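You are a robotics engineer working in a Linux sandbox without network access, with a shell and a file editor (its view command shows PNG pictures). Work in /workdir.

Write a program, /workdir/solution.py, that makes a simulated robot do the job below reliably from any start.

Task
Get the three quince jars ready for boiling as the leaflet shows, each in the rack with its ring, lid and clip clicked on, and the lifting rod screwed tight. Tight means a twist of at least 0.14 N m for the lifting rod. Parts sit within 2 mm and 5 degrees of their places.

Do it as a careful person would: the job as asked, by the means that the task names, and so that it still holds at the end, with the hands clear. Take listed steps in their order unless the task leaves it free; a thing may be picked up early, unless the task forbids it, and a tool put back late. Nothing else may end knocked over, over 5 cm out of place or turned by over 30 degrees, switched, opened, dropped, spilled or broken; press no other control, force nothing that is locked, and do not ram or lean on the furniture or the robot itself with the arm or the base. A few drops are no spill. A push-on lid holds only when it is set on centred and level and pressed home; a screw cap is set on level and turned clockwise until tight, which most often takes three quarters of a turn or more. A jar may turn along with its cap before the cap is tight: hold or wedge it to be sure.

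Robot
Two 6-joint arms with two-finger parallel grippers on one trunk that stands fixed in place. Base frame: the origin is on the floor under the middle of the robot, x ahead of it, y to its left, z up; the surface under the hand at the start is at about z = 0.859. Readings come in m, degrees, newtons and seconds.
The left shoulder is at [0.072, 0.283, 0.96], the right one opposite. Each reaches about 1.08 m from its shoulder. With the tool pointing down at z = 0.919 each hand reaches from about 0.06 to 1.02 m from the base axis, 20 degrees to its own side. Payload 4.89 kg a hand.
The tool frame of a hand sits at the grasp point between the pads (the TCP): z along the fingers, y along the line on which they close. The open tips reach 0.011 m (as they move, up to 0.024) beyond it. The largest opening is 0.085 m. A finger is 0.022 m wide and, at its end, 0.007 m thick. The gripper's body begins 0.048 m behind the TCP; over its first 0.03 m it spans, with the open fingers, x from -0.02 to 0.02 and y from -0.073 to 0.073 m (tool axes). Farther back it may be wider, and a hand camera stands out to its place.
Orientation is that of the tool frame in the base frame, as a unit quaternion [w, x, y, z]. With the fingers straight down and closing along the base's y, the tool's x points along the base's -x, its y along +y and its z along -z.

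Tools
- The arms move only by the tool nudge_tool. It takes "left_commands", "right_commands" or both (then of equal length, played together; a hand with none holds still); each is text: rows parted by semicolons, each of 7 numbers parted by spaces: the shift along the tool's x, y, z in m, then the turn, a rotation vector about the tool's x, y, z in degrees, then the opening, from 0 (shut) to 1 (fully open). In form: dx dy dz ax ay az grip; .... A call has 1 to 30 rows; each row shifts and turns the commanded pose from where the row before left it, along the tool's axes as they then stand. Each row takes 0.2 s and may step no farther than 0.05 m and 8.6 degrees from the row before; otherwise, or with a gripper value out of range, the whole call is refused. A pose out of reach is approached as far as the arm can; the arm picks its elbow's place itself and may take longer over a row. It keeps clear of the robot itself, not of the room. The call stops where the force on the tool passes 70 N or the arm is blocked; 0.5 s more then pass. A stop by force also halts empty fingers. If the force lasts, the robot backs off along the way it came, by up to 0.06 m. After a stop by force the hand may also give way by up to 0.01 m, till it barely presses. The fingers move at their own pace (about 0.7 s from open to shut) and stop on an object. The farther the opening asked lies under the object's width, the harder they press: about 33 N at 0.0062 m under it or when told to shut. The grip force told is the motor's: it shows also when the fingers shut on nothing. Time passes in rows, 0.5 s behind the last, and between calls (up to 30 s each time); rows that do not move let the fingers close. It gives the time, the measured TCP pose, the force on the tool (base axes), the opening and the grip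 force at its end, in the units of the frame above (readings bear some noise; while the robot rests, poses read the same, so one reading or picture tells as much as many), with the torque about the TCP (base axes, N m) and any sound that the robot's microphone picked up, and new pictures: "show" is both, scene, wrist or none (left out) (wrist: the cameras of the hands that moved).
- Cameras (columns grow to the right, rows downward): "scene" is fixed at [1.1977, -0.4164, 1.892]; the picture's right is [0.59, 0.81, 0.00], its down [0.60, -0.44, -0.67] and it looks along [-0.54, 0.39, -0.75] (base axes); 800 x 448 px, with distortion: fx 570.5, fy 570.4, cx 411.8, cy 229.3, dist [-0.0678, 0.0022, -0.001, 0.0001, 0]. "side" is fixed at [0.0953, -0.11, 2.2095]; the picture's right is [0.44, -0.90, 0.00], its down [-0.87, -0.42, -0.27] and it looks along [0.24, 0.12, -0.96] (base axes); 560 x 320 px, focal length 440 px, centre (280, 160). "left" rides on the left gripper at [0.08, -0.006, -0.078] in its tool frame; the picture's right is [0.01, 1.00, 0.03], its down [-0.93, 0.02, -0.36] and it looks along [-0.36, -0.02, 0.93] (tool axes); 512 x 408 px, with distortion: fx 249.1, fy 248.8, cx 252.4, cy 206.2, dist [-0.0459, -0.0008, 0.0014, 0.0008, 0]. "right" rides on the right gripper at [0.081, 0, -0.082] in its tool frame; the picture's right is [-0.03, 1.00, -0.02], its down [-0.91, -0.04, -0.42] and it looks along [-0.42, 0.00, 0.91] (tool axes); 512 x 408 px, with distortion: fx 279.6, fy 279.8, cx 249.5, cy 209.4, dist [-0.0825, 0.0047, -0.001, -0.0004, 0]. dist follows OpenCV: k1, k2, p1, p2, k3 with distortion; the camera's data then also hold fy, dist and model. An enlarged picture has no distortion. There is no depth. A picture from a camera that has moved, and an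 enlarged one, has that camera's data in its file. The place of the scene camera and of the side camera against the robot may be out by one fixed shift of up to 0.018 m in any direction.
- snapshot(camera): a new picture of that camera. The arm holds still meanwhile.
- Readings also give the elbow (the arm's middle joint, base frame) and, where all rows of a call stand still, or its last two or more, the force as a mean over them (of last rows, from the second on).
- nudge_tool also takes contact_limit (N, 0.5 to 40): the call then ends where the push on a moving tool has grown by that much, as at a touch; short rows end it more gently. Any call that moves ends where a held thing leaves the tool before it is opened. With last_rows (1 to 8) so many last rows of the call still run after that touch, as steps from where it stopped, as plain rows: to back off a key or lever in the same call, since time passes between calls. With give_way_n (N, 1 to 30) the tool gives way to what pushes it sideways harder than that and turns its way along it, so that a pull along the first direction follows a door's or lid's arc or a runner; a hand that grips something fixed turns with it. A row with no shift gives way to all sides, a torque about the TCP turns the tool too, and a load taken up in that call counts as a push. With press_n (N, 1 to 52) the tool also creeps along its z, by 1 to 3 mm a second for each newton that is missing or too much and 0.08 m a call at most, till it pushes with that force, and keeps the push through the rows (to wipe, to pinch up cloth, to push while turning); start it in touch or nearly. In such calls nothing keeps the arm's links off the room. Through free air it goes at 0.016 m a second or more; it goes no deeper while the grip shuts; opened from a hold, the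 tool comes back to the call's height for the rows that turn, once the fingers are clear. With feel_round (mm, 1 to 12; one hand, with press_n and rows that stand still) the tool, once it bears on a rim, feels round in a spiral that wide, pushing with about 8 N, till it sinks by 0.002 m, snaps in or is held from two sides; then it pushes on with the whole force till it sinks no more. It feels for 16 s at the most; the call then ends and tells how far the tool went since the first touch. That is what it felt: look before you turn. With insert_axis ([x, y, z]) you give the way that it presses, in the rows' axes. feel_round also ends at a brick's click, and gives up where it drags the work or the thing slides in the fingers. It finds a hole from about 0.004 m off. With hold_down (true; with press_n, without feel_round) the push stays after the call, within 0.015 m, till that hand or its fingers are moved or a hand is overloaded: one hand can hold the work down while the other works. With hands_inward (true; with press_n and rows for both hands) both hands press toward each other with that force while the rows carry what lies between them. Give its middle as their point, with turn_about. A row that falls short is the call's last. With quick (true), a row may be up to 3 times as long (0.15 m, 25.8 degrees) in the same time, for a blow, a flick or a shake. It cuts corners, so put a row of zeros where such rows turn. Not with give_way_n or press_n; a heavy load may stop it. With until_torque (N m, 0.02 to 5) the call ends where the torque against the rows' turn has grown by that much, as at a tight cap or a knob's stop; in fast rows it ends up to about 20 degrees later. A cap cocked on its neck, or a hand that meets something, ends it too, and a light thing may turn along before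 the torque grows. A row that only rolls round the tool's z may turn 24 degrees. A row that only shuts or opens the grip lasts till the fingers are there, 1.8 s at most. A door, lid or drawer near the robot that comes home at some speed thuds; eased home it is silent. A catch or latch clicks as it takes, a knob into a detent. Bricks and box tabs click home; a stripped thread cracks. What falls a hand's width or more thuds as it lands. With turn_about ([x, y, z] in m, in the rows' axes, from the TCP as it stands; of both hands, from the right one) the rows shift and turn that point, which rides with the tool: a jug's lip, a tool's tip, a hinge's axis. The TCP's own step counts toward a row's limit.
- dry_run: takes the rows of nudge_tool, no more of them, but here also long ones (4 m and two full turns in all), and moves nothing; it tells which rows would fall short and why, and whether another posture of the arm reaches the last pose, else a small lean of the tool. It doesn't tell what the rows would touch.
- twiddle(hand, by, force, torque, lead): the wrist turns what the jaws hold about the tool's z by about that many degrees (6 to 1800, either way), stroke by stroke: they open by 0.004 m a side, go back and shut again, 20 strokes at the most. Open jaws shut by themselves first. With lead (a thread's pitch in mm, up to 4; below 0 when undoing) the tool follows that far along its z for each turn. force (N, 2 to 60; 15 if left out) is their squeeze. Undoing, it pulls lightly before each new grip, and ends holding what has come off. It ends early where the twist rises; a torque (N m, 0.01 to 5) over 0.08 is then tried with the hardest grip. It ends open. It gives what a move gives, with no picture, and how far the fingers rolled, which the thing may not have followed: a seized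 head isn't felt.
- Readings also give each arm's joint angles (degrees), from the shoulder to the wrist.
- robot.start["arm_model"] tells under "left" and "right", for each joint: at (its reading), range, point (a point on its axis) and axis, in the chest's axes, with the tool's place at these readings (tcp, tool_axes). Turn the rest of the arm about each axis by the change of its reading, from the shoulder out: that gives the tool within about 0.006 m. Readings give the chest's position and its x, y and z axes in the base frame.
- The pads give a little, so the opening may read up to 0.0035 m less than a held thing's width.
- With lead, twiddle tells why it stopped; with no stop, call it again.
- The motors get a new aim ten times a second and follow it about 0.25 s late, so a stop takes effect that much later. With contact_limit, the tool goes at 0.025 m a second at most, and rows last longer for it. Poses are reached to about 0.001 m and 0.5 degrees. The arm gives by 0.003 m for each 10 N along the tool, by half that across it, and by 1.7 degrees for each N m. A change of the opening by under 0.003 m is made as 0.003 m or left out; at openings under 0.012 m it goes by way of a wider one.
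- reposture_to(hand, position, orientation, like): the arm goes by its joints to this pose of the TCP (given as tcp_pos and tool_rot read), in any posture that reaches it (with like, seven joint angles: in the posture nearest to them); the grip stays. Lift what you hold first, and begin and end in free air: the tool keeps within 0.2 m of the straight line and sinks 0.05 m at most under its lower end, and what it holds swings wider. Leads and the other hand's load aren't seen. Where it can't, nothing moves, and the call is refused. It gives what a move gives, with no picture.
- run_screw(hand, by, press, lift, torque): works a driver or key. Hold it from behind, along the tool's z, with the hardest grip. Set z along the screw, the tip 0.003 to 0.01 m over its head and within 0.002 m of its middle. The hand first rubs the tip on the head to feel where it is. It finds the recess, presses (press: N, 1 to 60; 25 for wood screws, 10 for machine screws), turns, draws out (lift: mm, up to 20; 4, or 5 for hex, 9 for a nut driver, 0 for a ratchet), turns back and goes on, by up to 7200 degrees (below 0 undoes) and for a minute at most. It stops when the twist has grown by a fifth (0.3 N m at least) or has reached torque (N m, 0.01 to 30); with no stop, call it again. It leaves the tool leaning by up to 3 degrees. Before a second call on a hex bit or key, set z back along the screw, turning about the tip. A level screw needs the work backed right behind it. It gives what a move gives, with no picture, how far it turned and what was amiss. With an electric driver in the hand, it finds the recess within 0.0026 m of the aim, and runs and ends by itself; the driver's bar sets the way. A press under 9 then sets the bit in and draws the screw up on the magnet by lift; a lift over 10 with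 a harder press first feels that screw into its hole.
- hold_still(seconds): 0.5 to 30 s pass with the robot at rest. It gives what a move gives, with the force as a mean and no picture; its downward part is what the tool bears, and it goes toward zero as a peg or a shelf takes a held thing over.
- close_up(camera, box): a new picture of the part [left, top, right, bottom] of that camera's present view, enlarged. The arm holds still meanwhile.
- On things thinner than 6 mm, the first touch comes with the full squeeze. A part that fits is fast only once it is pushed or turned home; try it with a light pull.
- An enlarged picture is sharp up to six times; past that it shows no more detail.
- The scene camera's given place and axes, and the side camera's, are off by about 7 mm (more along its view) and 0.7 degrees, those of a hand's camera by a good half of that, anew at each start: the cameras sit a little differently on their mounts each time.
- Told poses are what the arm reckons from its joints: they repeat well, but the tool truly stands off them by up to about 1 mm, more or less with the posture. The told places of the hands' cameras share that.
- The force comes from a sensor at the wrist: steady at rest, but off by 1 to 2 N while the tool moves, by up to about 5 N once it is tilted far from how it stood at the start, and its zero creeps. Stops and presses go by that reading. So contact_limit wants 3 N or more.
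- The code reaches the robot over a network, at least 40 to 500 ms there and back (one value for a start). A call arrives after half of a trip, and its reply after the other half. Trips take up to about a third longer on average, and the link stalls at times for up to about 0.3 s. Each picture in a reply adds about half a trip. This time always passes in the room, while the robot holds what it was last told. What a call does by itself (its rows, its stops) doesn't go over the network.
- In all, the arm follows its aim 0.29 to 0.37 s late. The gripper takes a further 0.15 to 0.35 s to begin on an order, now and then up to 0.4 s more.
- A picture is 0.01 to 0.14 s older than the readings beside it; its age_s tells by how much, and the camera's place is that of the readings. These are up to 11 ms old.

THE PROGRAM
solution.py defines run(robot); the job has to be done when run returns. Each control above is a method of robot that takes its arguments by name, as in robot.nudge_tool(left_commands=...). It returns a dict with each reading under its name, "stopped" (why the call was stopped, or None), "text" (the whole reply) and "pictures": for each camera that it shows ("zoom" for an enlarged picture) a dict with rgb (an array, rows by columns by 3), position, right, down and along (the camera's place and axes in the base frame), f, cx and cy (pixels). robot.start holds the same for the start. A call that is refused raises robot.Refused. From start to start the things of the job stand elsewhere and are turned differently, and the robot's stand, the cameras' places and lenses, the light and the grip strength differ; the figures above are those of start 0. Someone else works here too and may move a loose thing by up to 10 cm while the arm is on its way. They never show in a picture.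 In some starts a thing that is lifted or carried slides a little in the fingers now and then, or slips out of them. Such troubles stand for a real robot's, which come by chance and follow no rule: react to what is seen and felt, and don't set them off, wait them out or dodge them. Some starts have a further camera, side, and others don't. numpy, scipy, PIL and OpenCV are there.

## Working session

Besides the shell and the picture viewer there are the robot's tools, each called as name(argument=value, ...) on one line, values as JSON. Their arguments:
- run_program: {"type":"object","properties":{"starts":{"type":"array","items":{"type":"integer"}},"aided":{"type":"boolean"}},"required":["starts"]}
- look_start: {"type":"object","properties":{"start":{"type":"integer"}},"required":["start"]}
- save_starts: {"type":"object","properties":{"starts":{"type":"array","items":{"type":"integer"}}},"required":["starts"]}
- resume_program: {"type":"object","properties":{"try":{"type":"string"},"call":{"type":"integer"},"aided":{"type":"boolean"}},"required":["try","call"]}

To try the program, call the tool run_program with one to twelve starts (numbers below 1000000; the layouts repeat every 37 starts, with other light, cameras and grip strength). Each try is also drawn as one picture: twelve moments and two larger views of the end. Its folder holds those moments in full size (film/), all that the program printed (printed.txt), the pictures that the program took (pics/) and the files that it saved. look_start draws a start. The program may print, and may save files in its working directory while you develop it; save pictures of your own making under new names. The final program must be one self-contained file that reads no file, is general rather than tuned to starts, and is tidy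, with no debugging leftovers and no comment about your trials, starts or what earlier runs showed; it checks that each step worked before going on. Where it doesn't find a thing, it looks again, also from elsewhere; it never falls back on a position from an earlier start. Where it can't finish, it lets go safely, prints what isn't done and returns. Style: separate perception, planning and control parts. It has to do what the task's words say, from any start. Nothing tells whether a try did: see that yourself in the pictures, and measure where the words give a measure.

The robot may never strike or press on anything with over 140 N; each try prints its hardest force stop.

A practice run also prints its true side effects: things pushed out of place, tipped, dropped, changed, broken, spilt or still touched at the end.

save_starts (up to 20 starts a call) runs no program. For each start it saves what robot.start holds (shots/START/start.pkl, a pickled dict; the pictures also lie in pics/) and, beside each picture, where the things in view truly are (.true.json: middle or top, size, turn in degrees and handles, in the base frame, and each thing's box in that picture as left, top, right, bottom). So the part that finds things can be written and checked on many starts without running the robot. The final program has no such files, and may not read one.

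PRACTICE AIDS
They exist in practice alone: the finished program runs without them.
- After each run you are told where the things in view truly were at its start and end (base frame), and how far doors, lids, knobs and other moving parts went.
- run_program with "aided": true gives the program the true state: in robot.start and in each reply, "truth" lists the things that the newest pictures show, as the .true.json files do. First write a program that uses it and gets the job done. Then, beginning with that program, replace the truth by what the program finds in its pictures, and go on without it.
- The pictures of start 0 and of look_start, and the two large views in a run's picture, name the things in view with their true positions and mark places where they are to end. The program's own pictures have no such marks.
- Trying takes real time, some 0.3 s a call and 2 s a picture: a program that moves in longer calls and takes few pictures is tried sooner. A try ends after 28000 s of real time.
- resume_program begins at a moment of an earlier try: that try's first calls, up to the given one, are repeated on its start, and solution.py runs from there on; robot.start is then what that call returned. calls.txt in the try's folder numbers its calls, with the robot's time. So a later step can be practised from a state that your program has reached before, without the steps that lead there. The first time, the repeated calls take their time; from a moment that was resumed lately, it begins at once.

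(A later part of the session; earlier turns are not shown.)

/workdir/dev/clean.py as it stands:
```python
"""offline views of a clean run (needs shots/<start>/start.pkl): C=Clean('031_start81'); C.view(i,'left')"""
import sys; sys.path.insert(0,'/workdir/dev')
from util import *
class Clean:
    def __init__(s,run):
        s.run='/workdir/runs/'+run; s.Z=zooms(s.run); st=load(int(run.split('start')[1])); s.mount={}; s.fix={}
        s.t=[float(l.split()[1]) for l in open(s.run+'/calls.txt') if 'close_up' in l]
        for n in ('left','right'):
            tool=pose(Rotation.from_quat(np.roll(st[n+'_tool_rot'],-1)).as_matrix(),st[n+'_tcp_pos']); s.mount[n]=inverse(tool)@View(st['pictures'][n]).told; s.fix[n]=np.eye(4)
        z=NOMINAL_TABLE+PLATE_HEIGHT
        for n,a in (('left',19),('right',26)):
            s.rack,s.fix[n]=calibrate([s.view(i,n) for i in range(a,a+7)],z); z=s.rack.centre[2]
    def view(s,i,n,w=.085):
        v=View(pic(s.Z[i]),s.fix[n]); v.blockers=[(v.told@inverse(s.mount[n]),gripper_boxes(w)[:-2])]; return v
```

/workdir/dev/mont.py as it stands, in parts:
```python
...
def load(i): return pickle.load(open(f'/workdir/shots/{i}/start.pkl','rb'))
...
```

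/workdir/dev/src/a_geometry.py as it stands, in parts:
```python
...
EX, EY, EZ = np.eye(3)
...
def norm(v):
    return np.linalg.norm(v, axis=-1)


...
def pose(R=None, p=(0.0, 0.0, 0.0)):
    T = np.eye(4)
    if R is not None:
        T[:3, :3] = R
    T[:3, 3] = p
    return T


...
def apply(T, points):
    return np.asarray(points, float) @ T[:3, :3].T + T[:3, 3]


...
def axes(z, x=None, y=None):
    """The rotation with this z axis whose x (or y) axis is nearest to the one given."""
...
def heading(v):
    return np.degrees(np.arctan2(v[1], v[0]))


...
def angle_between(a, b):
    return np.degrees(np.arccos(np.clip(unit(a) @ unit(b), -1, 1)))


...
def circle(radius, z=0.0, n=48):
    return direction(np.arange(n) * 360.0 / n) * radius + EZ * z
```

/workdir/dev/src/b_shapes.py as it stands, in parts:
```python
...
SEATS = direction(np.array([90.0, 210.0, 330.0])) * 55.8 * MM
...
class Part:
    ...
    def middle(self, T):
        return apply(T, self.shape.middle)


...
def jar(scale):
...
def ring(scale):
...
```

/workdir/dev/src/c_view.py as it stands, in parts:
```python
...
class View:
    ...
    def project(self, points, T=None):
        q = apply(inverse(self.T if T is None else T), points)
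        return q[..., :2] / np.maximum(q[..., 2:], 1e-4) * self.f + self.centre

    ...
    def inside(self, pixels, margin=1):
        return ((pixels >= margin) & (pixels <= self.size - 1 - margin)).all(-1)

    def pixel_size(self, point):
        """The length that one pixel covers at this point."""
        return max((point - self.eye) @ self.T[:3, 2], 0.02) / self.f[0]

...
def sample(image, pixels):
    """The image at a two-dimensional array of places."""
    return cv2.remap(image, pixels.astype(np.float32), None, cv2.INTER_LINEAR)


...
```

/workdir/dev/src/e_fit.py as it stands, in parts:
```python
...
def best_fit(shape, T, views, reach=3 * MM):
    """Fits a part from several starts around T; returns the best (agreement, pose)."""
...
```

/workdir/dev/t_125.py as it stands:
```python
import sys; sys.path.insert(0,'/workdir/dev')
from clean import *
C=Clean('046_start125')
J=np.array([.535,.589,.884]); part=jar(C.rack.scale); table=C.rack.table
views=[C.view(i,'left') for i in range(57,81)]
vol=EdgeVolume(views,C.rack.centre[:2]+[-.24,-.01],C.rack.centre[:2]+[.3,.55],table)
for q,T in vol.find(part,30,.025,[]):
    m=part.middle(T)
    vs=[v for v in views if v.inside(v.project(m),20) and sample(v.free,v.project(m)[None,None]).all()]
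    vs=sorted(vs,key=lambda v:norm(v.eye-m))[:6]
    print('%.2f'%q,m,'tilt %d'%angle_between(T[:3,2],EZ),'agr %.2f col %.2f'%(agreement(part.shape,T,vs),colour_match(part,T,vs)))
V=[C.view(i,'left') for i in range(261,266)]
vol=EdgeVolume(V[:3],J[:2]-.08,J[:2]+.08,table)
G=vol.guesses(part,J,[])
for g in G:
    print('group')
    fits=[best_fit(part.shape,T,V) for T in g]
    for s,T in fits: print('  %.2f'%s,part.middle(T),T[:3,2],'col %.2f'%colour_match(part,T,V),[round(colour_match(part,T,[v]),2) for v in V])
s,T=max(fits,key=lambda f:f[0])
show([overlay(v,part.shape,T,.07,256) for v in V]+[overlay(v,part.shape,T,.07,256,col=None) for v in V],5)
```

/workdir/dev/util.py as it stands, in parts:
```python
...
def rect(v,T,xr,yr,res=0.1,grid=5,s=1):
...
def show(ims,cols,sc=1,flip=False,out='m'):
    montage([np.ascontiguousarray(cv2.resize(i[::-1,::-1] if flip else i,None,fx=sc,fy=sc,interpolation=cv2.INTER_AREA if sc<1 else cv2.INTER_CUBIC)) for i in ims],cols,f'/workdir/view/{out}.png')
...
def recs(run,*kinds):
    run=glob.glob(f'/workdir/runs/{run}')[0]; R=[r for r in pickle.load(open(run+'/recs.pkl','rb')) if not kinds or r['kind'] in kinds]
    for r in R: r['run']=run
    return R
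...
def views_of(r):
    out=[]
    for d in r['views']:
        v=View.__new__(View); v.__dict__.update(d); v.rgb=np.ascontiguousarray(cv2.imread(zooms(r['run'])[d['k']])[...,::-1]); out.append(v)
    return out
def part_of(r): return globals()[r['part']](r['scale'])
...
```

View /workdir/view/m.png

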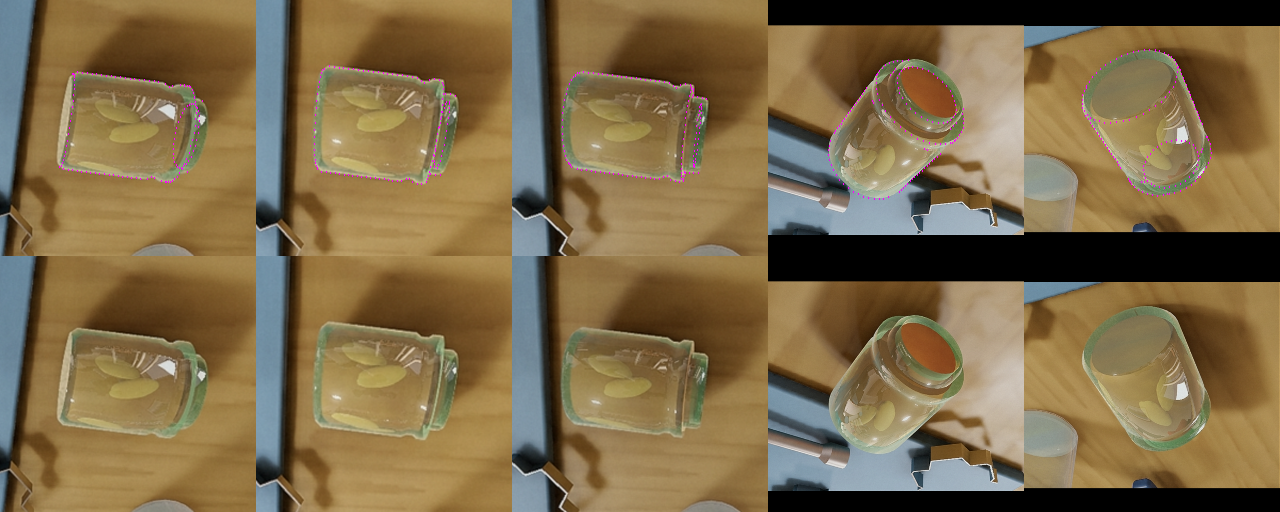

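```bash
cd /workdir; cat dev/dbg.py; cat dev/t_reg.py; ls runs/*/recs.pkl | wc -l; nproc
```

```text
NAMES={'jar':'bottling jar','lid':'glass lid','ring':'rubber ring','rod':'lifting rod','clip':'spring clip'}
RECS=[]
def slim(v): return {k:x for k,x in v.__dict__.items() if k not in('rgb','free','edges')}
def note(kind,views=(),**kw):
    RECS.append(dict(kind=kind,n=LOG.n,views=[slim(v) for v in views],scale=JOB.lookout.rack and JOB.lookout.rack.scale,table=JOB.planner.table,**kw))
    pickle.dump(RECS,open('recs.pkl','wb'))
def true_of(part,T):
    L=[t for tt in getattr(LOG,'truths',[])[::-1] for t in tt if t['name']==NAMES[part.name]]
    return min(L,key=lambda t:norm(np.array(t['centre'])-part.middle(T))) if L else None
def vs(part,T):
    t=true_of(part,T); s=f'at {np.round(part.middle(T),3).tolist()} tilt {angle_between(T[:3,2],EZ):.0f} yaw {heading(T[:3,0]):.0f}'
    return s+(f' ERR {np.round((part.middle(T)-t["centre"])/MM,1).tolist()} true tilt {t["tilt"]} yaw {t["yaw"]:.0f}' if t else '')
def hook(cls,name):
    def deco(f):
        old=cls[name] if isinstance(cls,dict) else getattr(cls,name)
        new=lambda *a,**k:f(old,*a,**k)
        cls.__setitem__(name,new) if isinstance(cls,dict) else setattr(cls,name,new)
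    return deco
@hook(Hand,'look')
def _(old,s,*a):
    v=old(s,*a); v.n=LOG.n; v.k=LOG.pics; LOG.pics+=1; return v
@hook(Setback,'__init__')
def _(old,s,*a): old(s,*a); dbg('!! SETBACK',*a)
@hook(Job,'__init__')
def _(old,s,r):
    global JOB; JOB=s; old(s,r)
@hook(Job,'install')
def _(old,s,part,seat):
    dbg('==',part.name,int(seat),f'call {LOG.n} cpu {time.process_time():.0f}'); L=s.lookout
    note('state',rack=(L.rack.T,L.rack.scale,L.rack.filled),fitted=[(p.name,k,T) for p,k,T in L.fitted],tall=s.planner.tall,fix=[h.fix for h in s.hands],aims=[(h.aim,h.opening) for h in s.hands],leads={p.name:list(v) for p,v in L.leads.items()},todo=len(s.to_do),seats=s.seats,blocks=[T for _,T in L.blocks],loaded=any(h.load for h in s.hands))
    return old(s,part,seat)
@hook(Lookout,'inspect')
def _(old,s,hand,part,place):
    dbg('== inspect',hand.name,part.name,place); r=old(s,hand,part,place)
    if r is None: dbg('== nothing there')
    else: dbg('-- block',[round(float(agreement(p.shape,T,r.views)),2) for p,T in s.blocks],[round(float(cKDTree(apply(T,p.swatch)).query(part.middle(r.T))[0]),3) for p,T in s.blocks]); note('sighting',r.views,part=part.name,T=r.T,obstacles=r.obstacles,true=true_of(part,r.T))
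    return r
@hook(Lookout,'convincing')
def _(old,s,part,score,T,views):
    dbg('== seen',part.name,f'score {score:.2f}',[round(float(agreement(part.shape,T,[v])),2) for v in views],f'col {colour_match(part,T,views):.2f}',vs(part,T)); note('inspect',views,part=part.name,T=T,score=score,true=true_of(part,T)); return old(s,part,score,T,views)
@hook(Lookout,'confirm')
def _(old,s,g):
    T=old(s,g); dbg('== confirm',np.round((g.part.middle(T)-g.part.middle(g.T))/MM,1)); return T
@hook(Planner,'grip')
def _(old,s,hand,part,T,obs,*a):
    g,goal,op=old(s,hand,part,T,obs,*a); dbg('== grip',f'cost {g.cost:.1f} placing {g.placing} w {g.width/MM:.0f} open {op/MM:.0f} lean {angle_between(goal[:3,2],-EZ):.0f} roll {hand.arm.roll(goal):.0f} room {clearance(shifted(goal,EZ*.004),gripper_boxes(op),obs)/MM:.1f}'); return g,goal,op
@hook(Planner,'handover')
def _(old,s,giver,*a):
    T,g=old(s,giver,*a); dbg('== handover',T[:3,3],T[:3,2],g.placing); return T,g
@hook(globals(),'fit_held')
def _(old,shape,T0,tool,views):
    score,T=old(shape,T0,tool,views); part=[h.load.part for h in JOB.hands if h.load][0]
    dbg('== held',f'score {score:.2f}',[round(float(agreement(shape,T,[v])),2) for v in views],'d',np.round((part.middle(T)-part.middle(T0))@tool[:3,:3]/MM,1),np.round(rotvec(T[:3,:3]@T0[:3,:3].T)@tool[:3,:3],1),vs(part,T)); note('held',views,part=part.name,T=T,T0=T0,tool=tool,score=score,true=true_of(part,T)); return score,T
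@hook(globals(),'spot_rack')
def _(old,view,z,filled=()):
    r=old(view,z,filled); note('spot',[view],z=z,filled=filled,T=r and r.T,known=JOB.lookout.rack and JOB.lookout.rack.T)
    if r is None: dbg('-- no rack in',view.n)
    return r
@hook(globals(),'refit_rack')
def _(old,view,guess,known):
    r=old(view,guess,known); dbg('-- rack',view.n,r and np.round((r.centre-known.centre)/MM,1)); return r
@hook(Job,'lower')
def _(old,*a,**k):
    r=old(*a,**k); dbg('== lowered, high by',round(r/MM,1)); return r
@hook(globals(),'seated')
def _(old,part,place,views,slew):
    t=true_of(part,place); score,T=best_fit(part.shape,place,views); r=old(part,place,views,slew)
    dbg('== SEATED',part.name,bool(r),f'free {score:.2f}',np.round((part.middle(T)-part.middle(place))/MM,1),f'{angle_between(T[:3,2],EZ):.0f}/{angle_between(T[:3,0],place[:3,0]):.0f}deg col {colour_match(part,T,views):.2f}','| place',vs(part,place)); note('seated',views,part=part.name,T=T,place=place,true=t)
    return r
@hook(Job,'plan_placing')
def _(old,s,hand,load,seat):
    c,t=old(s,hand,load,seat); s.holder and dbg('-- placing',hand.name,float(c),None if t is None else round(heading(t[:3,0]))); return c,t
@hook(Job,'relay')
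def _(old,s,*a): dbg('== relay'); return old(s,*a)
@hook(globals(),'run')
def _(old,robot):
    import traceback
    try: old(Rec(robot))
    except Exception: dbg(traceback.format_exc()); print('CRASH',[l for l in traceback.format_exc().split('\n') if '^^' not in l][-4:])
@hook(Job,'work')
def _(old,s):
    if LOG.start.get('t',0)<1: return old(s)
    run_,call=min(json.load(open('/workdir/dev/resume.json')),key=lambda e:abs(e[2]-LOG.start['t']))[:2]; R=[r for r in pickle.load(open(f'/workdir/runs/{run_}/recs.pkl','rb')) if r['kind']=='state' and r['n']==call][0]
    L=s.lookout; L.rack=Rack(*R['rack']); s.planner.table=R['table']; s.planner.tall=R['tall']; parts={k.__name__:k(L.rack.scale) for k in set(s.to_do)}
    L.fitted=[(parts[n],k,T) for n,k,T in R['fitted']]
    for h,f,ao in zip(s.hands,R['fix'],R['aims']): h.fix=f; h.aim,h.opening=ao or (h.aim,h.opening)
    tr=LOG.snapshot(camera='scene')['truth']
    for n,p in parts.items(): L.leads[p]=R['leads'].get(n) or [np.array(t['centre']) for t in tr if t['name']==NAMES[n] and norm((t['centre']-L.rack.centre)[:2])>.09]
    L.blocks=[(block(L.rack.scale),T) for T in R.get('blocks',[])]
    s.attempt(L.pin_down,parts['rod'])
    s.seats=R['seats']; seats=s.seats*4+[STUD]; del s.to_do[:-R['todo']]
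    while s.to_do:
        s.misfits=0; s.attempt(s.install,parts[s.to_do[0].__name__],seats[-len(s.to_do)]); del s.to_do[0]
from util import *
cv2.setNumThreads(1)
runs=[r.split('/')[-1] for p in ('026','027','032') for r in sorted(glob.glob(f'/workdir/runs/{p}_*'))][int(sys.argv[1])::2]
for run in runs:
    for k,r in enumerate(recs(run,'sighting')):
        part=part_of(r)
        if part.name in('jar','lid','ring') and angle_between(r['T'][:3,2],EZ)<6 and k%3: continue
        vs=views_of(r); place=part.middle(r['T']); st=[s for s in recs(run,'state') if s['n']<=r['n']][-1]
        taken=[part.middle(st['rack'][0]@T) for n,_,T in st['fitted'] if n==part.name]; t=time.time()
        G=EdgeVolume(vs[:3],place[:2]-.08,place[:2]+.08,r['table']).guesses(part,place,taken)
        g=next((i for i,g in enumerate(G) if norm(part.middle(g[0])-place)<.03),None)
        if g is None: print(run,r['n'],part.name,'NONE',flush=True); continue
        fits=[best_fit(part.shape,turned_to_tab(part,T,vs),vs) for T in G[g]]; sc,T=max(fits,key=lambda f:f[0])
        d=cKDTree(apply(T,part.shape.cloud)).query(apply(r['T'],part.shape.cloud))[0].max()
        print(run,r['n'],part.name,'group',g,'n',len(fits),'score %.2f old %.2f'%(sc,agreement(part.shape,r['T'],vs)),'mid %.1f'%(norm(part.middle(T)-place)*1e3),'BAD' if d>.0035 or g else 'ok',round(time.time()-t),flush=True)
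90
2
```

```bash
cd /workdir && cat > dev/t_col.py <<'E'
import sys; sys.path.insert(0,'/workdir/dev')
from clean import *
out=[]
def samples(part,T,views):
    inner=apply(T,part.swatch); outer=apply(T,part.swatch.mean(0))+circle(.042,n=24)
    return [[np.log(sample(v.rgb,v.project(P)[None])[0]+20.) for P in(inner,outer)] for v in views]
for f in sorted(glob.glob('/workdir/runs/*/recs.pkl')):
    run=f.split('/')[-2]
    if run<'020': continue
    for r in recs(run,'inspect','seated'):
        if r['part'] not in('jar','lid'): continue
        part=part_of(r)
        try: V=views_of(r)
        except Exception as e: break
        t=r['true']; err=norm(np.array(t['centre'])-part.middle(r['T'])) if t else 9
        out.append(dict(run=run,n=r['n'],kind=r['kind'],part=part.name,err=err,score=r.get('score'),tilt=angle_between(r['T'][:3,2],EZ),z=apply(r['T'],part.shape.cloud)[:,2].min()-r['table'],S=samples(part,r['T'],V)))
C=Clean('046_start125'); part=jar(C.rack.scale); V=[C.view(i,'left') for i in range(261,266)]
R=axes(np.array([.093,.996,.009])); s,T=best_fit(part.shape,pose(R,np.array([.535,.589,.884])-R@part.shape.middle),V)
out.append(dict(run='046_125',n=0,kind='inspect',part='jar',err=0,score=s,tilt=90,z=0,S=samples(part,T,V)))
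pickle.dump(out,open('/workdir/dev/col.pkl','wb')); print(len(out))
E
time timeout 550 python3 dev/t_col.py
```

```text
941
real	0m55.075s
user	0m42.213s
sys	0m1.887s
```

```bash
cd /workdir && cat > dev/t_col2.py <<'E'
import pickle,numpy as np
D=pickle.load(open('/workdir/dev/col.pkl','rb'))
def con(S,f): return np.median([0.]+2*[np.median(f(a))-np.median(f(b)) for a,b in S])
lin=lambda x:x@[-5,10,-5]
mn=lambda x:(x@np.array([[-10,10,0],[0,10,-10]]).T).min(-1)
for d in D: d['lin'],d['mn']=con(d['S'],lin),con(d['S'],mn)
q=lambda v:np.round(np.percentile(v,[0,5,25,50,100]),2).tolist() if len(v) else None
for p in('jar','lid'):
    for kind in('inspect','seated'):
        for name,sel in(('true upright',lambda d:d['err']<.004 and d['tilt']<45),('true lying',lambda d:d['err']<.004 and d['tilt']>=45),('other',lambda d:d['err']>=.004)):
            E=[d for d in D if d['part']==p and d['kind']==kind and sel(d)]
            if E: print(p,kind,name,len(E),'lin',q([d['lin'] for d in E]),'min',q([d['mn'] for d in E]),'score',q([d['score'] for d in E if d['score']]))
for d in D:
    if d['kind']=='inspect' and (d['tilt']>45 or d['score']<.55 or min(d['lin'],d['mn'])<.6): print(d['run'],d['n'],d['part'],'err %.0f score %.2f tilt %.0f z %.0f lin %.2f min %.2f'%(d['err']*1e3,d['score'],d['tilt'],d['z']*1e3,d['lin'],d['mn']))
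E
python3 dev/t_col2.py
```

```text
jar inspect true upright 211 lin [0.72, 0.98, 1.21, 1.4, 2.22] min [-0.95, -0.34, 0.71, 1.27, 2.59] score [0.69, 0.75, 0.8, 0.82, 0.87]
jar inspect true lying 25 lin [0.19, 0.51, 0.93, 1.26, 1.93] min [0.98, 1.0, 1.27, 1.65, 2.66] score [0.55, 0.55, 0.59, 0.66, 0.72]
jar inspect other 3 lin [0.03, 0.04, 0.08, 0.14, 1.31] min [-0.02, -0.02, -0.01, 0.01, 1.66] score [0.38, 0.39, 0.4, 0.43, 0.67]
jar seated true upright 223 lin [0.34, 0.48, 0.91, 1.16, 2.01] min [0.0, 0.39, 0.67, 1.01, 2.09] score None
lid inspect true upright 231 lin [0.76, 1.29, 1.55, 1.69, 2.34] min [1.35, 1.77, 2.25, 2.59, 4.57] score [0.47, 0.58, 0.62, 0.65, 0.77]
lid inspect other 37 lin [0.9, 1.24, 1.96, 2.47, 3.46] min [-2.56, -2.45, -2.22, -1.96, 2.1] score [0.17, 0.24, 0.29, 0.3, 0.64]
lid seated true upright 211 lin [0.02, 0.64, 1.23, 1.52, 2.23] min [0.79, 0.97, 1.3, 1.76, 3.07] score None
020_start1 181 jar err 1 score 0.84 tilt 0 z 11 lin 1.24 min -0.30
020_start1 221 jar err 1 score 0.81 tilt 0 z 11 lin 1.31 min -0.52
020_start25 223 jar err 1 score 0.85 tilt 0 z 12 lin 1.34 min 0.51
020_start25 265 jar err 1 score 0.62 tilt 90 z -0 lin 1.93 min 2.04
020_start26 266 jar err 1 score 0.83 tilt 0 z 11 lin 2.12 min 0.44
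020_start27 263 jar err 1 score 0.71 tilt 90 z -1 lin 1.45 min 2.17
020_start27 555 lid err 495 score 0.29 tilt 7 z 7 lin 2.61 min -1.96
020_start27 560 lid err 569 score 0.29 tilt 24 z 2 lin 2.45 min -2.10
020_start27 564 lid err 428 score 0.29 tilt 22 z 18 lin 2.30 min -2.33
020_start27 574 lid err 568 score 0.28 tilt 34 z -3 lin 2.46 min -2.22
020_start27 578 lid err 506 score 0.29 tilt 9 z 11 lin 2.71 min -2.13
020_start27 582 lid err 510 score 0.30 tilt 20 z -13 lin 2.40 min -2.24
020_start27 592 lid err 434 score 0.29 tilt 26 z 0 lin 2.51 min -1.97
020_start27 596 lid err 490 score 0.28 tilt 1 z 17 lin 2.43 min -1.95
020_start27 704 lid err 94 score 0.64 tilt 11 z 61 lin 1.25 min -2.23
020_start27 710 lid err 3 score 0.47 tilt 21 z 63 lin 1.88 min 1.57
020_start3 181 jar err 1 score 0.85 tilt 0 z 13 lin 1.69 min 0.49
021_start1 181 jar err 1 score 0.85 tilt 0 z 11 lin 1.16 min -0.62
021_start1 221 jar err 0 score 0.82 tilt 0 z 11 lin 1.33 min -0.47
021_start11 269 jar err 2 score 0.65 tilt 82 z 1 lin 0.73 min 1.13
021_start4 617 lid err 91 score 0.60 tilt 14 z 58 lin 2.40 min -0.70
021_start5 244 jar err 1 score 0.70 tilt 89 z -1 lin 1.63 min 2.58
021_start5 314 jar err 268 score 0.38 tilt 20 z -6 lin 0.03 min -0.02
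021_start5 318 jar err 283 score 0.43 tilt 30 z -11 lin 0.14 min 0.01
022_start13 281 jar err 1 score 0.69 tilt 88 z -0 lin 1.52 min 2.66
022_start14 229 jar err 0 score 0.72 tilt 88 z -1 lin 1.15 min 2.23
022_start14 302 jar err 1 score 0.60 tilt 90 z -1 lin 1.39 min 2.04
022_start17 227 jar err 0 score 0.81 tilt 0 z 12 lin 1.40 min 0.39
022_start17 269 jar err 1 score 0.79 tilt 0 z 12 lin 1.43 min 0.48
022_start17 654 lid err 95 score 0.58 tilt 12 z 61 lin 2.50 min -1.22
022_start18 292 jar err 1 score 0.55 tilt 91 z -1 lin 0.95 min 0.98
022_start19 181 jar err 0 score 0.85 tilt 0 z 11 lin 1.54 min 0.38
022_start19 553 lid err 0 score 0.49 tilt 0 z -1 lin 1.40 min 3.07
026_start20 180 jar err 1 score 0.78 tilt 0 z 12 lin 1.06 min -0.68
026_start20 221 jar err 1 score 0.77 tilt 0 z 11 lin 0.91 min -0.37
026_start20 264 jar err 1 score 0.77 tilt 0 z 11 lin 1.01 min -0.95
026_start21 263 jar err 1 score 0.58 tilt 88 z -1 lin 1.36 min 1.84
026_start21 495 lid err 1 score 0.54 tilt 1 z 11 lin 1.64 min 2.77
026_start21 561 lid err 1 score 0.53 tilt 0 z 11 lin 1.63 min 2.76
026_start21 605 lid err 1 score 0.52 tilt 1 z 11 lin 1.65 min 2.76
026_start24 265 jar err 0 score 0.65 tilt 90 z -0 lin 1.34 min 2.14
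026_start24 635 lid err 89 score 0.60 tilt 13 z 58 lin 1.57 min -2.20
026_start24 640 lid err 65 score 0.33 tilt 15 z -1 lin 0.90 min 0.29
026_start30 180 jar err 1 score 0.79 tilt 0 z 11 lin 1.06 min 0.16
026_start30 223 jar err 2 score 0.82 tilt 0 z 11 lin 0.88 min 0.20
026_start31 180 jar err 1 score 0.82 tilt 0 z 11 lin 1.54 min 0.38
026_start31 265 jar err 1 score 0.83 tilt 0 z 11 lin 1.46 min 0.58
026_start31 630 lid err 97 score 0.62 tilt 15 z 61 lin 1.96 min -1.36
026_start32 622 lid err 93 score 0.62 tilt 14 z 57 lin 2.47 min -0.65
026_start34 645 lid err 96 score 0.62 tilt 12 z 60 lin 2.08 min -1.65
026_start36 663 lid err 97 score 0.61 tilt 11 z 62 lin 1.54 min -2.56
026_start36 668 lid err 8 score 0.44 tilt 3 z 78 lin 2.15 min 2.10
027_start1 181 jar err 1 score 0.84 tilt 0 z 10 lin 1.19 min -0.55
027_start1 223 jar err 1 score 0.82 tilt 0 z 10 lin 1.31 min -0.61
027_start11 264 jar err 2 score 0.66 tilt 81 z -0 lin 0.93 min 1.15
027_start18 268 jar err 0 score 0.55 tilt 88 z -2 lin 0.97 min 1.12
027_start18 543 lid err 561 score 0.25 tilt 12 z 6 lin 2.82 min -1.81
027_start18 548 lid err 566 score 0.17 tilt 8 z 30 lin 3.11 min -1.78
027_start18 552 lid err 532 score 0.22 tilt 28 z 94 lin 1.57 min -1.47
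027_start18 562 lid err 493 score 0.27 tilt 7 z 12 lin 3.04 min -1.51
027_start18 566 lid err 424 score 0.26 tilt 19 z 4 lin 2.90 min -1.78
027_start18 570 lid err 561 score 0.26 tilt 6 z 14 lin 3.09 min -1.65
027_start18 678 lid err 93 score 0.64 tilt 12 z 61 lin 1.20 min -1.70
027_start19 181 jar err 1 score 0.84 tilt 0 z 12 lin 1.53 min 0.09
027_start30 180 jar err 1 score 0.79 tilt 0 z 11 lin 1.07 min 0.06
027_start30 221 jar err 2 score 0.81 tilt 0 z 12 lin 1.08 min 0.38
027_start30 261 jar err 2 score 0.81 tilt 0 z 12 lin 0.92 min -0.01
032_start77 181 jar err 1 score 0.85 tilt 0 z 13 lin 1.67 min 0.49
032_start77 226 jar err 1 score 0.84 tilt 0 z 13 lin 1.63 min -0.41
032_start77 240 jar err 1 score 0.85 tilt 0 z 13 lin 1.57 min -0.45
032_start77 284 jar err 1 score 0.82 tilt 0 z 13 lin 1.71 min -0.54
032_start77 301 jar err 1 score 0.67 tilt 88 z -0 lin 1.28 min 1.65
032_start77 645 jar err 1 score 0.59 tilt 89 z 0 lin 1.48 min 1.03
032_start77 955 lid err 96 score 0.60 tilt 12 z 63 lin 2.86 min -0.95
032_start80 223 jar err 1 score 0.81 tilt 0 z 11 lin 1.04 min 0.22
032_start81 181 jar err 1 score 0.78 tilt 0 z 12 lin 1.03 min 0.21
032_start81 221 jar err 1 score 0.76 tilt 0 z 12 lin 1.15 min 0.02
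032_start81 261 jar err 1 score 0.77 tilt 0 z 12 lin 1.19 min 0.35
032_start82 181 jar err 1 score 0.76 tilt 0 z 12 lin 1.22 min 0.48
032_start82 225 jar err 1 score 0.77 tilt 0 z 12 lin 1.15 min 0.48
032_start82 269 jar err 1 score 0.75 tilt 0 z 12 lin 1.05 min 0.21
034_start85 263 jar err 1 score 0.67 tilt 82 z -1 lin 1.65 min 2.03
034_start87 278 jar err 0 score 0.69 tilt 90 z -1 lin 0.85 min 1.99
034_start88 227 jar err 1 score 0.67 tilt 90 z -1 lin 0.50 min 1.56
034_start88 246 jar err 1 score 0.68 tilt 90 z -1 lin 0.57 min 1.38
034_start88 306 jar err 1 score 0.56 tilt 88 z -2 lin 0.57 min 1.36
034_start92 266 jar err 1 score 0.58 tilt 91 z -1 lin 1.05 min 1.27
034_start94 225 jar err 0 score 0.79 tilt 0 z 10 lin 0.82 min 0.01
034_start94 268 jar err 0 score 0.84 tilt 0 z 10 lin 0.87 min 0.10
034_start95 264 jar err 1 score 0.61 tilt 88 z -2 lin 1.35 min 1.57
034_start96 223 jar err 1 score 0.80 tilt 0 z 12 lin 0.95 min 0.55
034_start96 263 jar err 1 score 0.82 tilt 0 z 11 lin 0.72 min 0.29
041_start101 270 jar err 0 score 0.72 tilt 89 z -2 lin 1.77 min 2.44
041_start101 551 lid err 574 score 0.31 tilt 11 z 1 lin 3.10 min -2.27
041_start101 555 lid err 500 score 0.31 tilt 15 z 10 lin 3.46 min -2.23
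041_start101 566 lid err 500 score 0.30 tilt 15 z 7 lin 3.37 min -2.12
041_start101 571 lid err 574 score 0.30 tilt 5 z 8 lin 2.96 min -2.32
041_start101 575 lid err 428 score 0.30 tilt 29 z 2 lin 3.11 min -2.19
041_start101 586 lid err 426 score 0.29 tilt 16 z 6 lin 3.04 min -2.43
041_start101 591 lid err 502 score 0.31 tilt 6 z 7 lin 3.21 min -2.14
041_start101 595 lid err 483 score 0.25 tilt 22 z 36 lin 3.09 min -2.17
041_start101 703 lid err 95 score 0.61 tilt 11 z 61 lin 1.76 min -2.54
041_start104 622 lid err 92 score 0.58 tilt 6 z 60 lin 1.53 min -1.18
041_start104 626 lid err 2 score 0.49 tilt 24 z 61 lin 2.13 min 2.29
041_start97 181 jar err 1 score 0.84 tilt 0 z 11 lin 1.68 min 0.40
041_start97 227 jar err 1 score 0.80 tilt 0 z 11 lin 1.68 min 0.39
041_start97 271 jar err 1 score 0.82 tilt 0 z 11 lin 1.73 min 0.56
041_start98 181 jar err 1 score 0.83 tilt 0 z 10 lin 1.52 min 0.21
041_start98 223 jar err 1 score 0.79 tilt 0 z 10 lin 1.56 min -0.23
041_start98 264 jar err 1 score 0.68 tilt 90 z -1 lin 1.26 min 2.13
041_start99 224 jar err 1 score 0.80 tilt 0 z 12 lin 1.20 min 0.41
041_start99 267 jar err 1 score 0.55 tilt 87 z -2 lin 1.23 min 1.00
046_125 0 jar err 0 score 0.69 tilt 90 z 0 lin 0.19 min 1.62
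```

```bash
cd /workdir && cat dev/ed.py && cat > dev/t_127.py <<'E'
import sys; sys.path.insert(0,'/workdir/dev')
from clean import *
C=Clean('046_start127'); rack=C.rack; s=rack.scale; part=ring(s)
print(len(C.Z),rack.centre,s,heading(rack.T[:3,0]))
P=apply(rack.T,SEATS*s); k=norm(P[:,:2]-[.659,.164]).argmin(); print(k,P)
place=rack.T@pose(p=SEATS[k]*s+EZ*part.seat); m=part.middle(place); ims=[]
for i in range(81,len(C.Z)):
    p=json.load(open(C.Z[i][:-4]+'.json')); v=C.view(i,'left'); v.blockers=[]
    if v.inside(v.project(m),60):
        tab=np.median(np.log(sample(v.rgb,v.project(apply(place,part.swatch))[None])[0]+20.)@part.tint)
        print(i,int(C.t[i]),v.eye,'px %.2f'%(v.pixel_size(m)*1e3),'red %.1f'%tab)
E
python3 dev/t_127.py
```

```text
def sub(p,*pairs):
    p=p if p.startswith('/') else '/workdir/dev/src/'+p; s=open(p).read()
    for a,b in zip(pairs[::2],pairs[1::2]):
        assert s.count(a)==1,(p,a,s.count(a)); s=s.replace(a,b)
    open(p,'w').write(s)
def span(p,a,b,new):
    """replace from a up to (not including) b"""
    p=p if p.startswith('/') else '/workdir/dev/src/'+p; s=open(p).read(); assert s.count(a)==1,(p,a,s.count(a))
    i=s.index(a); j=s.index(b,i+1) if b else len(s); open(p,'w').write(s[:i]+new+s[j:])
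311 [0.645 0.111 0.86 ] 0.959761790329072 104.88524693319229
2 [[0.593 0.097 0.86 ]
 [0.683 0.073 0.86 ]
 [0.659 0.163 0.86 ]]
87 254 [0.577 0.174 1.121] px 0.43 red 0.2
88 254 [0.577 0.174 1.121] px 0.52 red 0.2
91 267 [0.577 0.175 1.024] px 0.37 red 0.2
92 268 [0.577 0.175 1.024] px 0.31 red 0.3
94 270 [ 0.605 -0.114  1.108] px 0.31 red 0.2
95 287 [0.576 0.175 1.077] px 0.40 red -0.2
96 287 [0.576 0.175 1.077] px 0.27 red -0.2
98 287 [ 0.605 -0.115  1.108] px 0.30 red 0.1
105 336 [0.607 0.113 1.121] px 0.43 red -0.2
108 341 [ 0.627 -0.203  1.205] px 0.42 red 0.4
113 369 [0.608 0.113 1.077] px 0.40 red -0.2
123 418 [0.508 0.094 1.12 ] px 0.44 red 0.1
124 419 [0.508 0.094 1.12 ] px 0.58 red 0.1
126 423 [ 0.537 -0.179  1.205] px 0.41 red -0.1
131 451 [0.51  0.095 1.077] px 0.43 red 0.2
141 507 [0.709 0.17  1.085] px 0.41 red 0.4
142 507 [0.709 0.17  1.085] px 0.38 red 0.4
143 511 [0.623 0.442 1.172] px 0.45 red -0.2
145 520 [0.708 0.172 1.044] px 0.38 red 2.1
146 520 [0.708 0.172 1.044] px 0.29 red 2.2
147 522 [0.623 0.442 1.13 ] px 0.44 red 0.1
148 522 [0.623 0.442 1.13 ] px 0.26 red 0.2
149 536 [0.709 0.171 1.086] px 0.42 red 0.7
150 536 [0.709 0.171 1.086] px 0.26 red 0.7
151 537 [0.623 0.442 1.13 ] px 0.44 red 2.1
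152 537 [0.623 0.442 1.13 ] px 0.25 red 2.2
159 594 [0.735 0.083 1.084] px 0.42 red 0.8
161 598 [0.648 0.352 1.172] px 0.45 red 2.2
163 606 [0.734 0.081 1.044] px 0.39 red 0.7
165 608 [0.648 0.352 1.13 ] px 0.43 red 2.2
167 623 [0.734 0.081 1.084] px 0.42 red 0.7
169 623 [0.648 0.352 1.13 ] px 0.43 red 2.2
177 676 [0.645 0.106 1.085] px 0.46 red 0.7
179 680 [0.558 0.376 1.172] px 0.45 red 2.1
183 689 [0.558 0.377 1.13 ] px 0.43 red 2.1
185 706 [0.644 0.104 1.086] px 0.46 red 0.8
187 706 [0.558 0.377 1.13 ] px 0.43 red 2.1
196 762 [0.584 0.116 1.084] px 0.35 red 0.4
197 765 [0.581 0.434 1.175] px 0.45 red 2.2
199 773 [0.583 0.114 1.042] px 0.46 red -0.2
200 773 [0.583 0.114 1.042] px 0.28 red -0.2
201 775 [0.581 0.433 1.135] px 0.44 red 1.8
202 775 [0.581 0.433 1.135] px 0.23 red 2.1
203 789 [0.584 0.115 1.077] px 0.48 red -0.1
204 789 [0.584 0.115 1.077] px 0.24 red -0.1
205 790 [0.581 0.433 1.135] px 0.44 red 0.1
206 790 [0.581 0.433 1.135] px 0.23 red 0.1
215 839 [0.653 0.353 1.177] px 0.45 red -0.2
219 849 [0.653 0.353 1.135] px 0.43 red -0.2
223 862 [0.653 0.353 1.136] px 0.44 red -0.2
231 906 [0.512 0.064 1.084] px 0.47 red -0.4
232 907 [0.512 0.064 1.084] px 0.43 red -0.4
233 910 [0.565 0.378 1.174] px 0.45 red -0.1
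235 918 [0.512 0.064 1.042] px 0.47 red -0.3
237 920 [0.565 0.378 1.135] px 0.43 red -0.2
239 934 [0.511 0.064 1.078] px 0.47 red -0.4
241 935 [0.565 0.378 1.135] px 0.43 red -0.1
252 1003 [0.641 0.43  1.017] px 0.67 red 0.3
254 1033 [0.679 0.076 1.117] px 0.42 red 0.0
255 1035 [0.402 0.276 1.19 ] px 0.50 red 0.0
258 1043 [0.677 0.076 1.085] px 0.36 red 0.0
259 1044 [0.402 0.277 1.158] px 0.49 red -0.0
260 1044 [0.402 0.277 1.158] px 0.29 red -0.1
270 1125 [0.641 0.43  1.016] px 0.67 red 0.2
272 1157 [ 0.702 -0.013  1.118] px 0.49 red 0.3
273 1160 [0.425 0.188 1.189] px 0.51 red 0.1
276 1167 [ 0.699 -0.015  1.083] px 0.44 red 0.3
277 1169 [0.426 0.187 1.158] px 0.49 red 0.2
285 1233 [0.562 0.199 1.107] px 0.40 red 0.1
288 1237 [ 0.345 -0.041  1.202] px 0.36 red 0.3
289 1245 [0.563 0.2   1.06 ] px 0.36 red 0.0
292 1247 [ 0.347 -0.041  1.156] px 0.34 red 0.3
302 1327 [0.64  0.429 1.055] px 1.06 red 0.2
303 1356 [0.566 0.069 1.204] px 0.50 red 0.2
304 1356 [0.566 0.069 1.204] px 0.79 red 0.3
305 1360 [0.616 0.391 1.239] px 0.47 red -0.1
308 1369 [0.568 0.07  1.114] px 0.58 red 0.3
309 1371 [0.616 0.392 1.149] px 0.44 red -0.0
310 1372 [0.616 0.392 1.149] px 0.41 red -0.0
```

```bash
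cd /workdir && cat > dev/t_127.py <<'E'
import sys; sys.path.insert(0,'/workdir/dev')
from clean import *
C=Clean('046_start127'); rack=C.rack; s=rack.scale; part=ring(s); k=2
place=rack.T@pose(p=SEATS[k]*s+EZ*part.seat); m=part.middle(place); ims=[]
for i,h in((146,'right'),(150,'right'),(152,'left'),(187,'left'),(202,'left'),(204,'right'),(206,'left'),(223,'left'),(241,'left'),(260,'left'),(277,'left'),(310,'left')):
    v=C.view(i,h); v.blockers=[]
    im=rect(v,place@pose(p=EZ*.003),(-35,35),(-30,45),.24,100,s)
    for x in(-4.9,4.9): cv2.line(im,(int((x+35)/.24),0),(int((x+35)/.24),60),(0,255,255),1)
    cv2.putText(im,f'{i} t={C.t[i]:.0f}',(2,300),0,.5,(255,255,0),1); ims.append(im)
show(ims,4)
E
python3 dev/t_127.py
```

```text
(no output)
```

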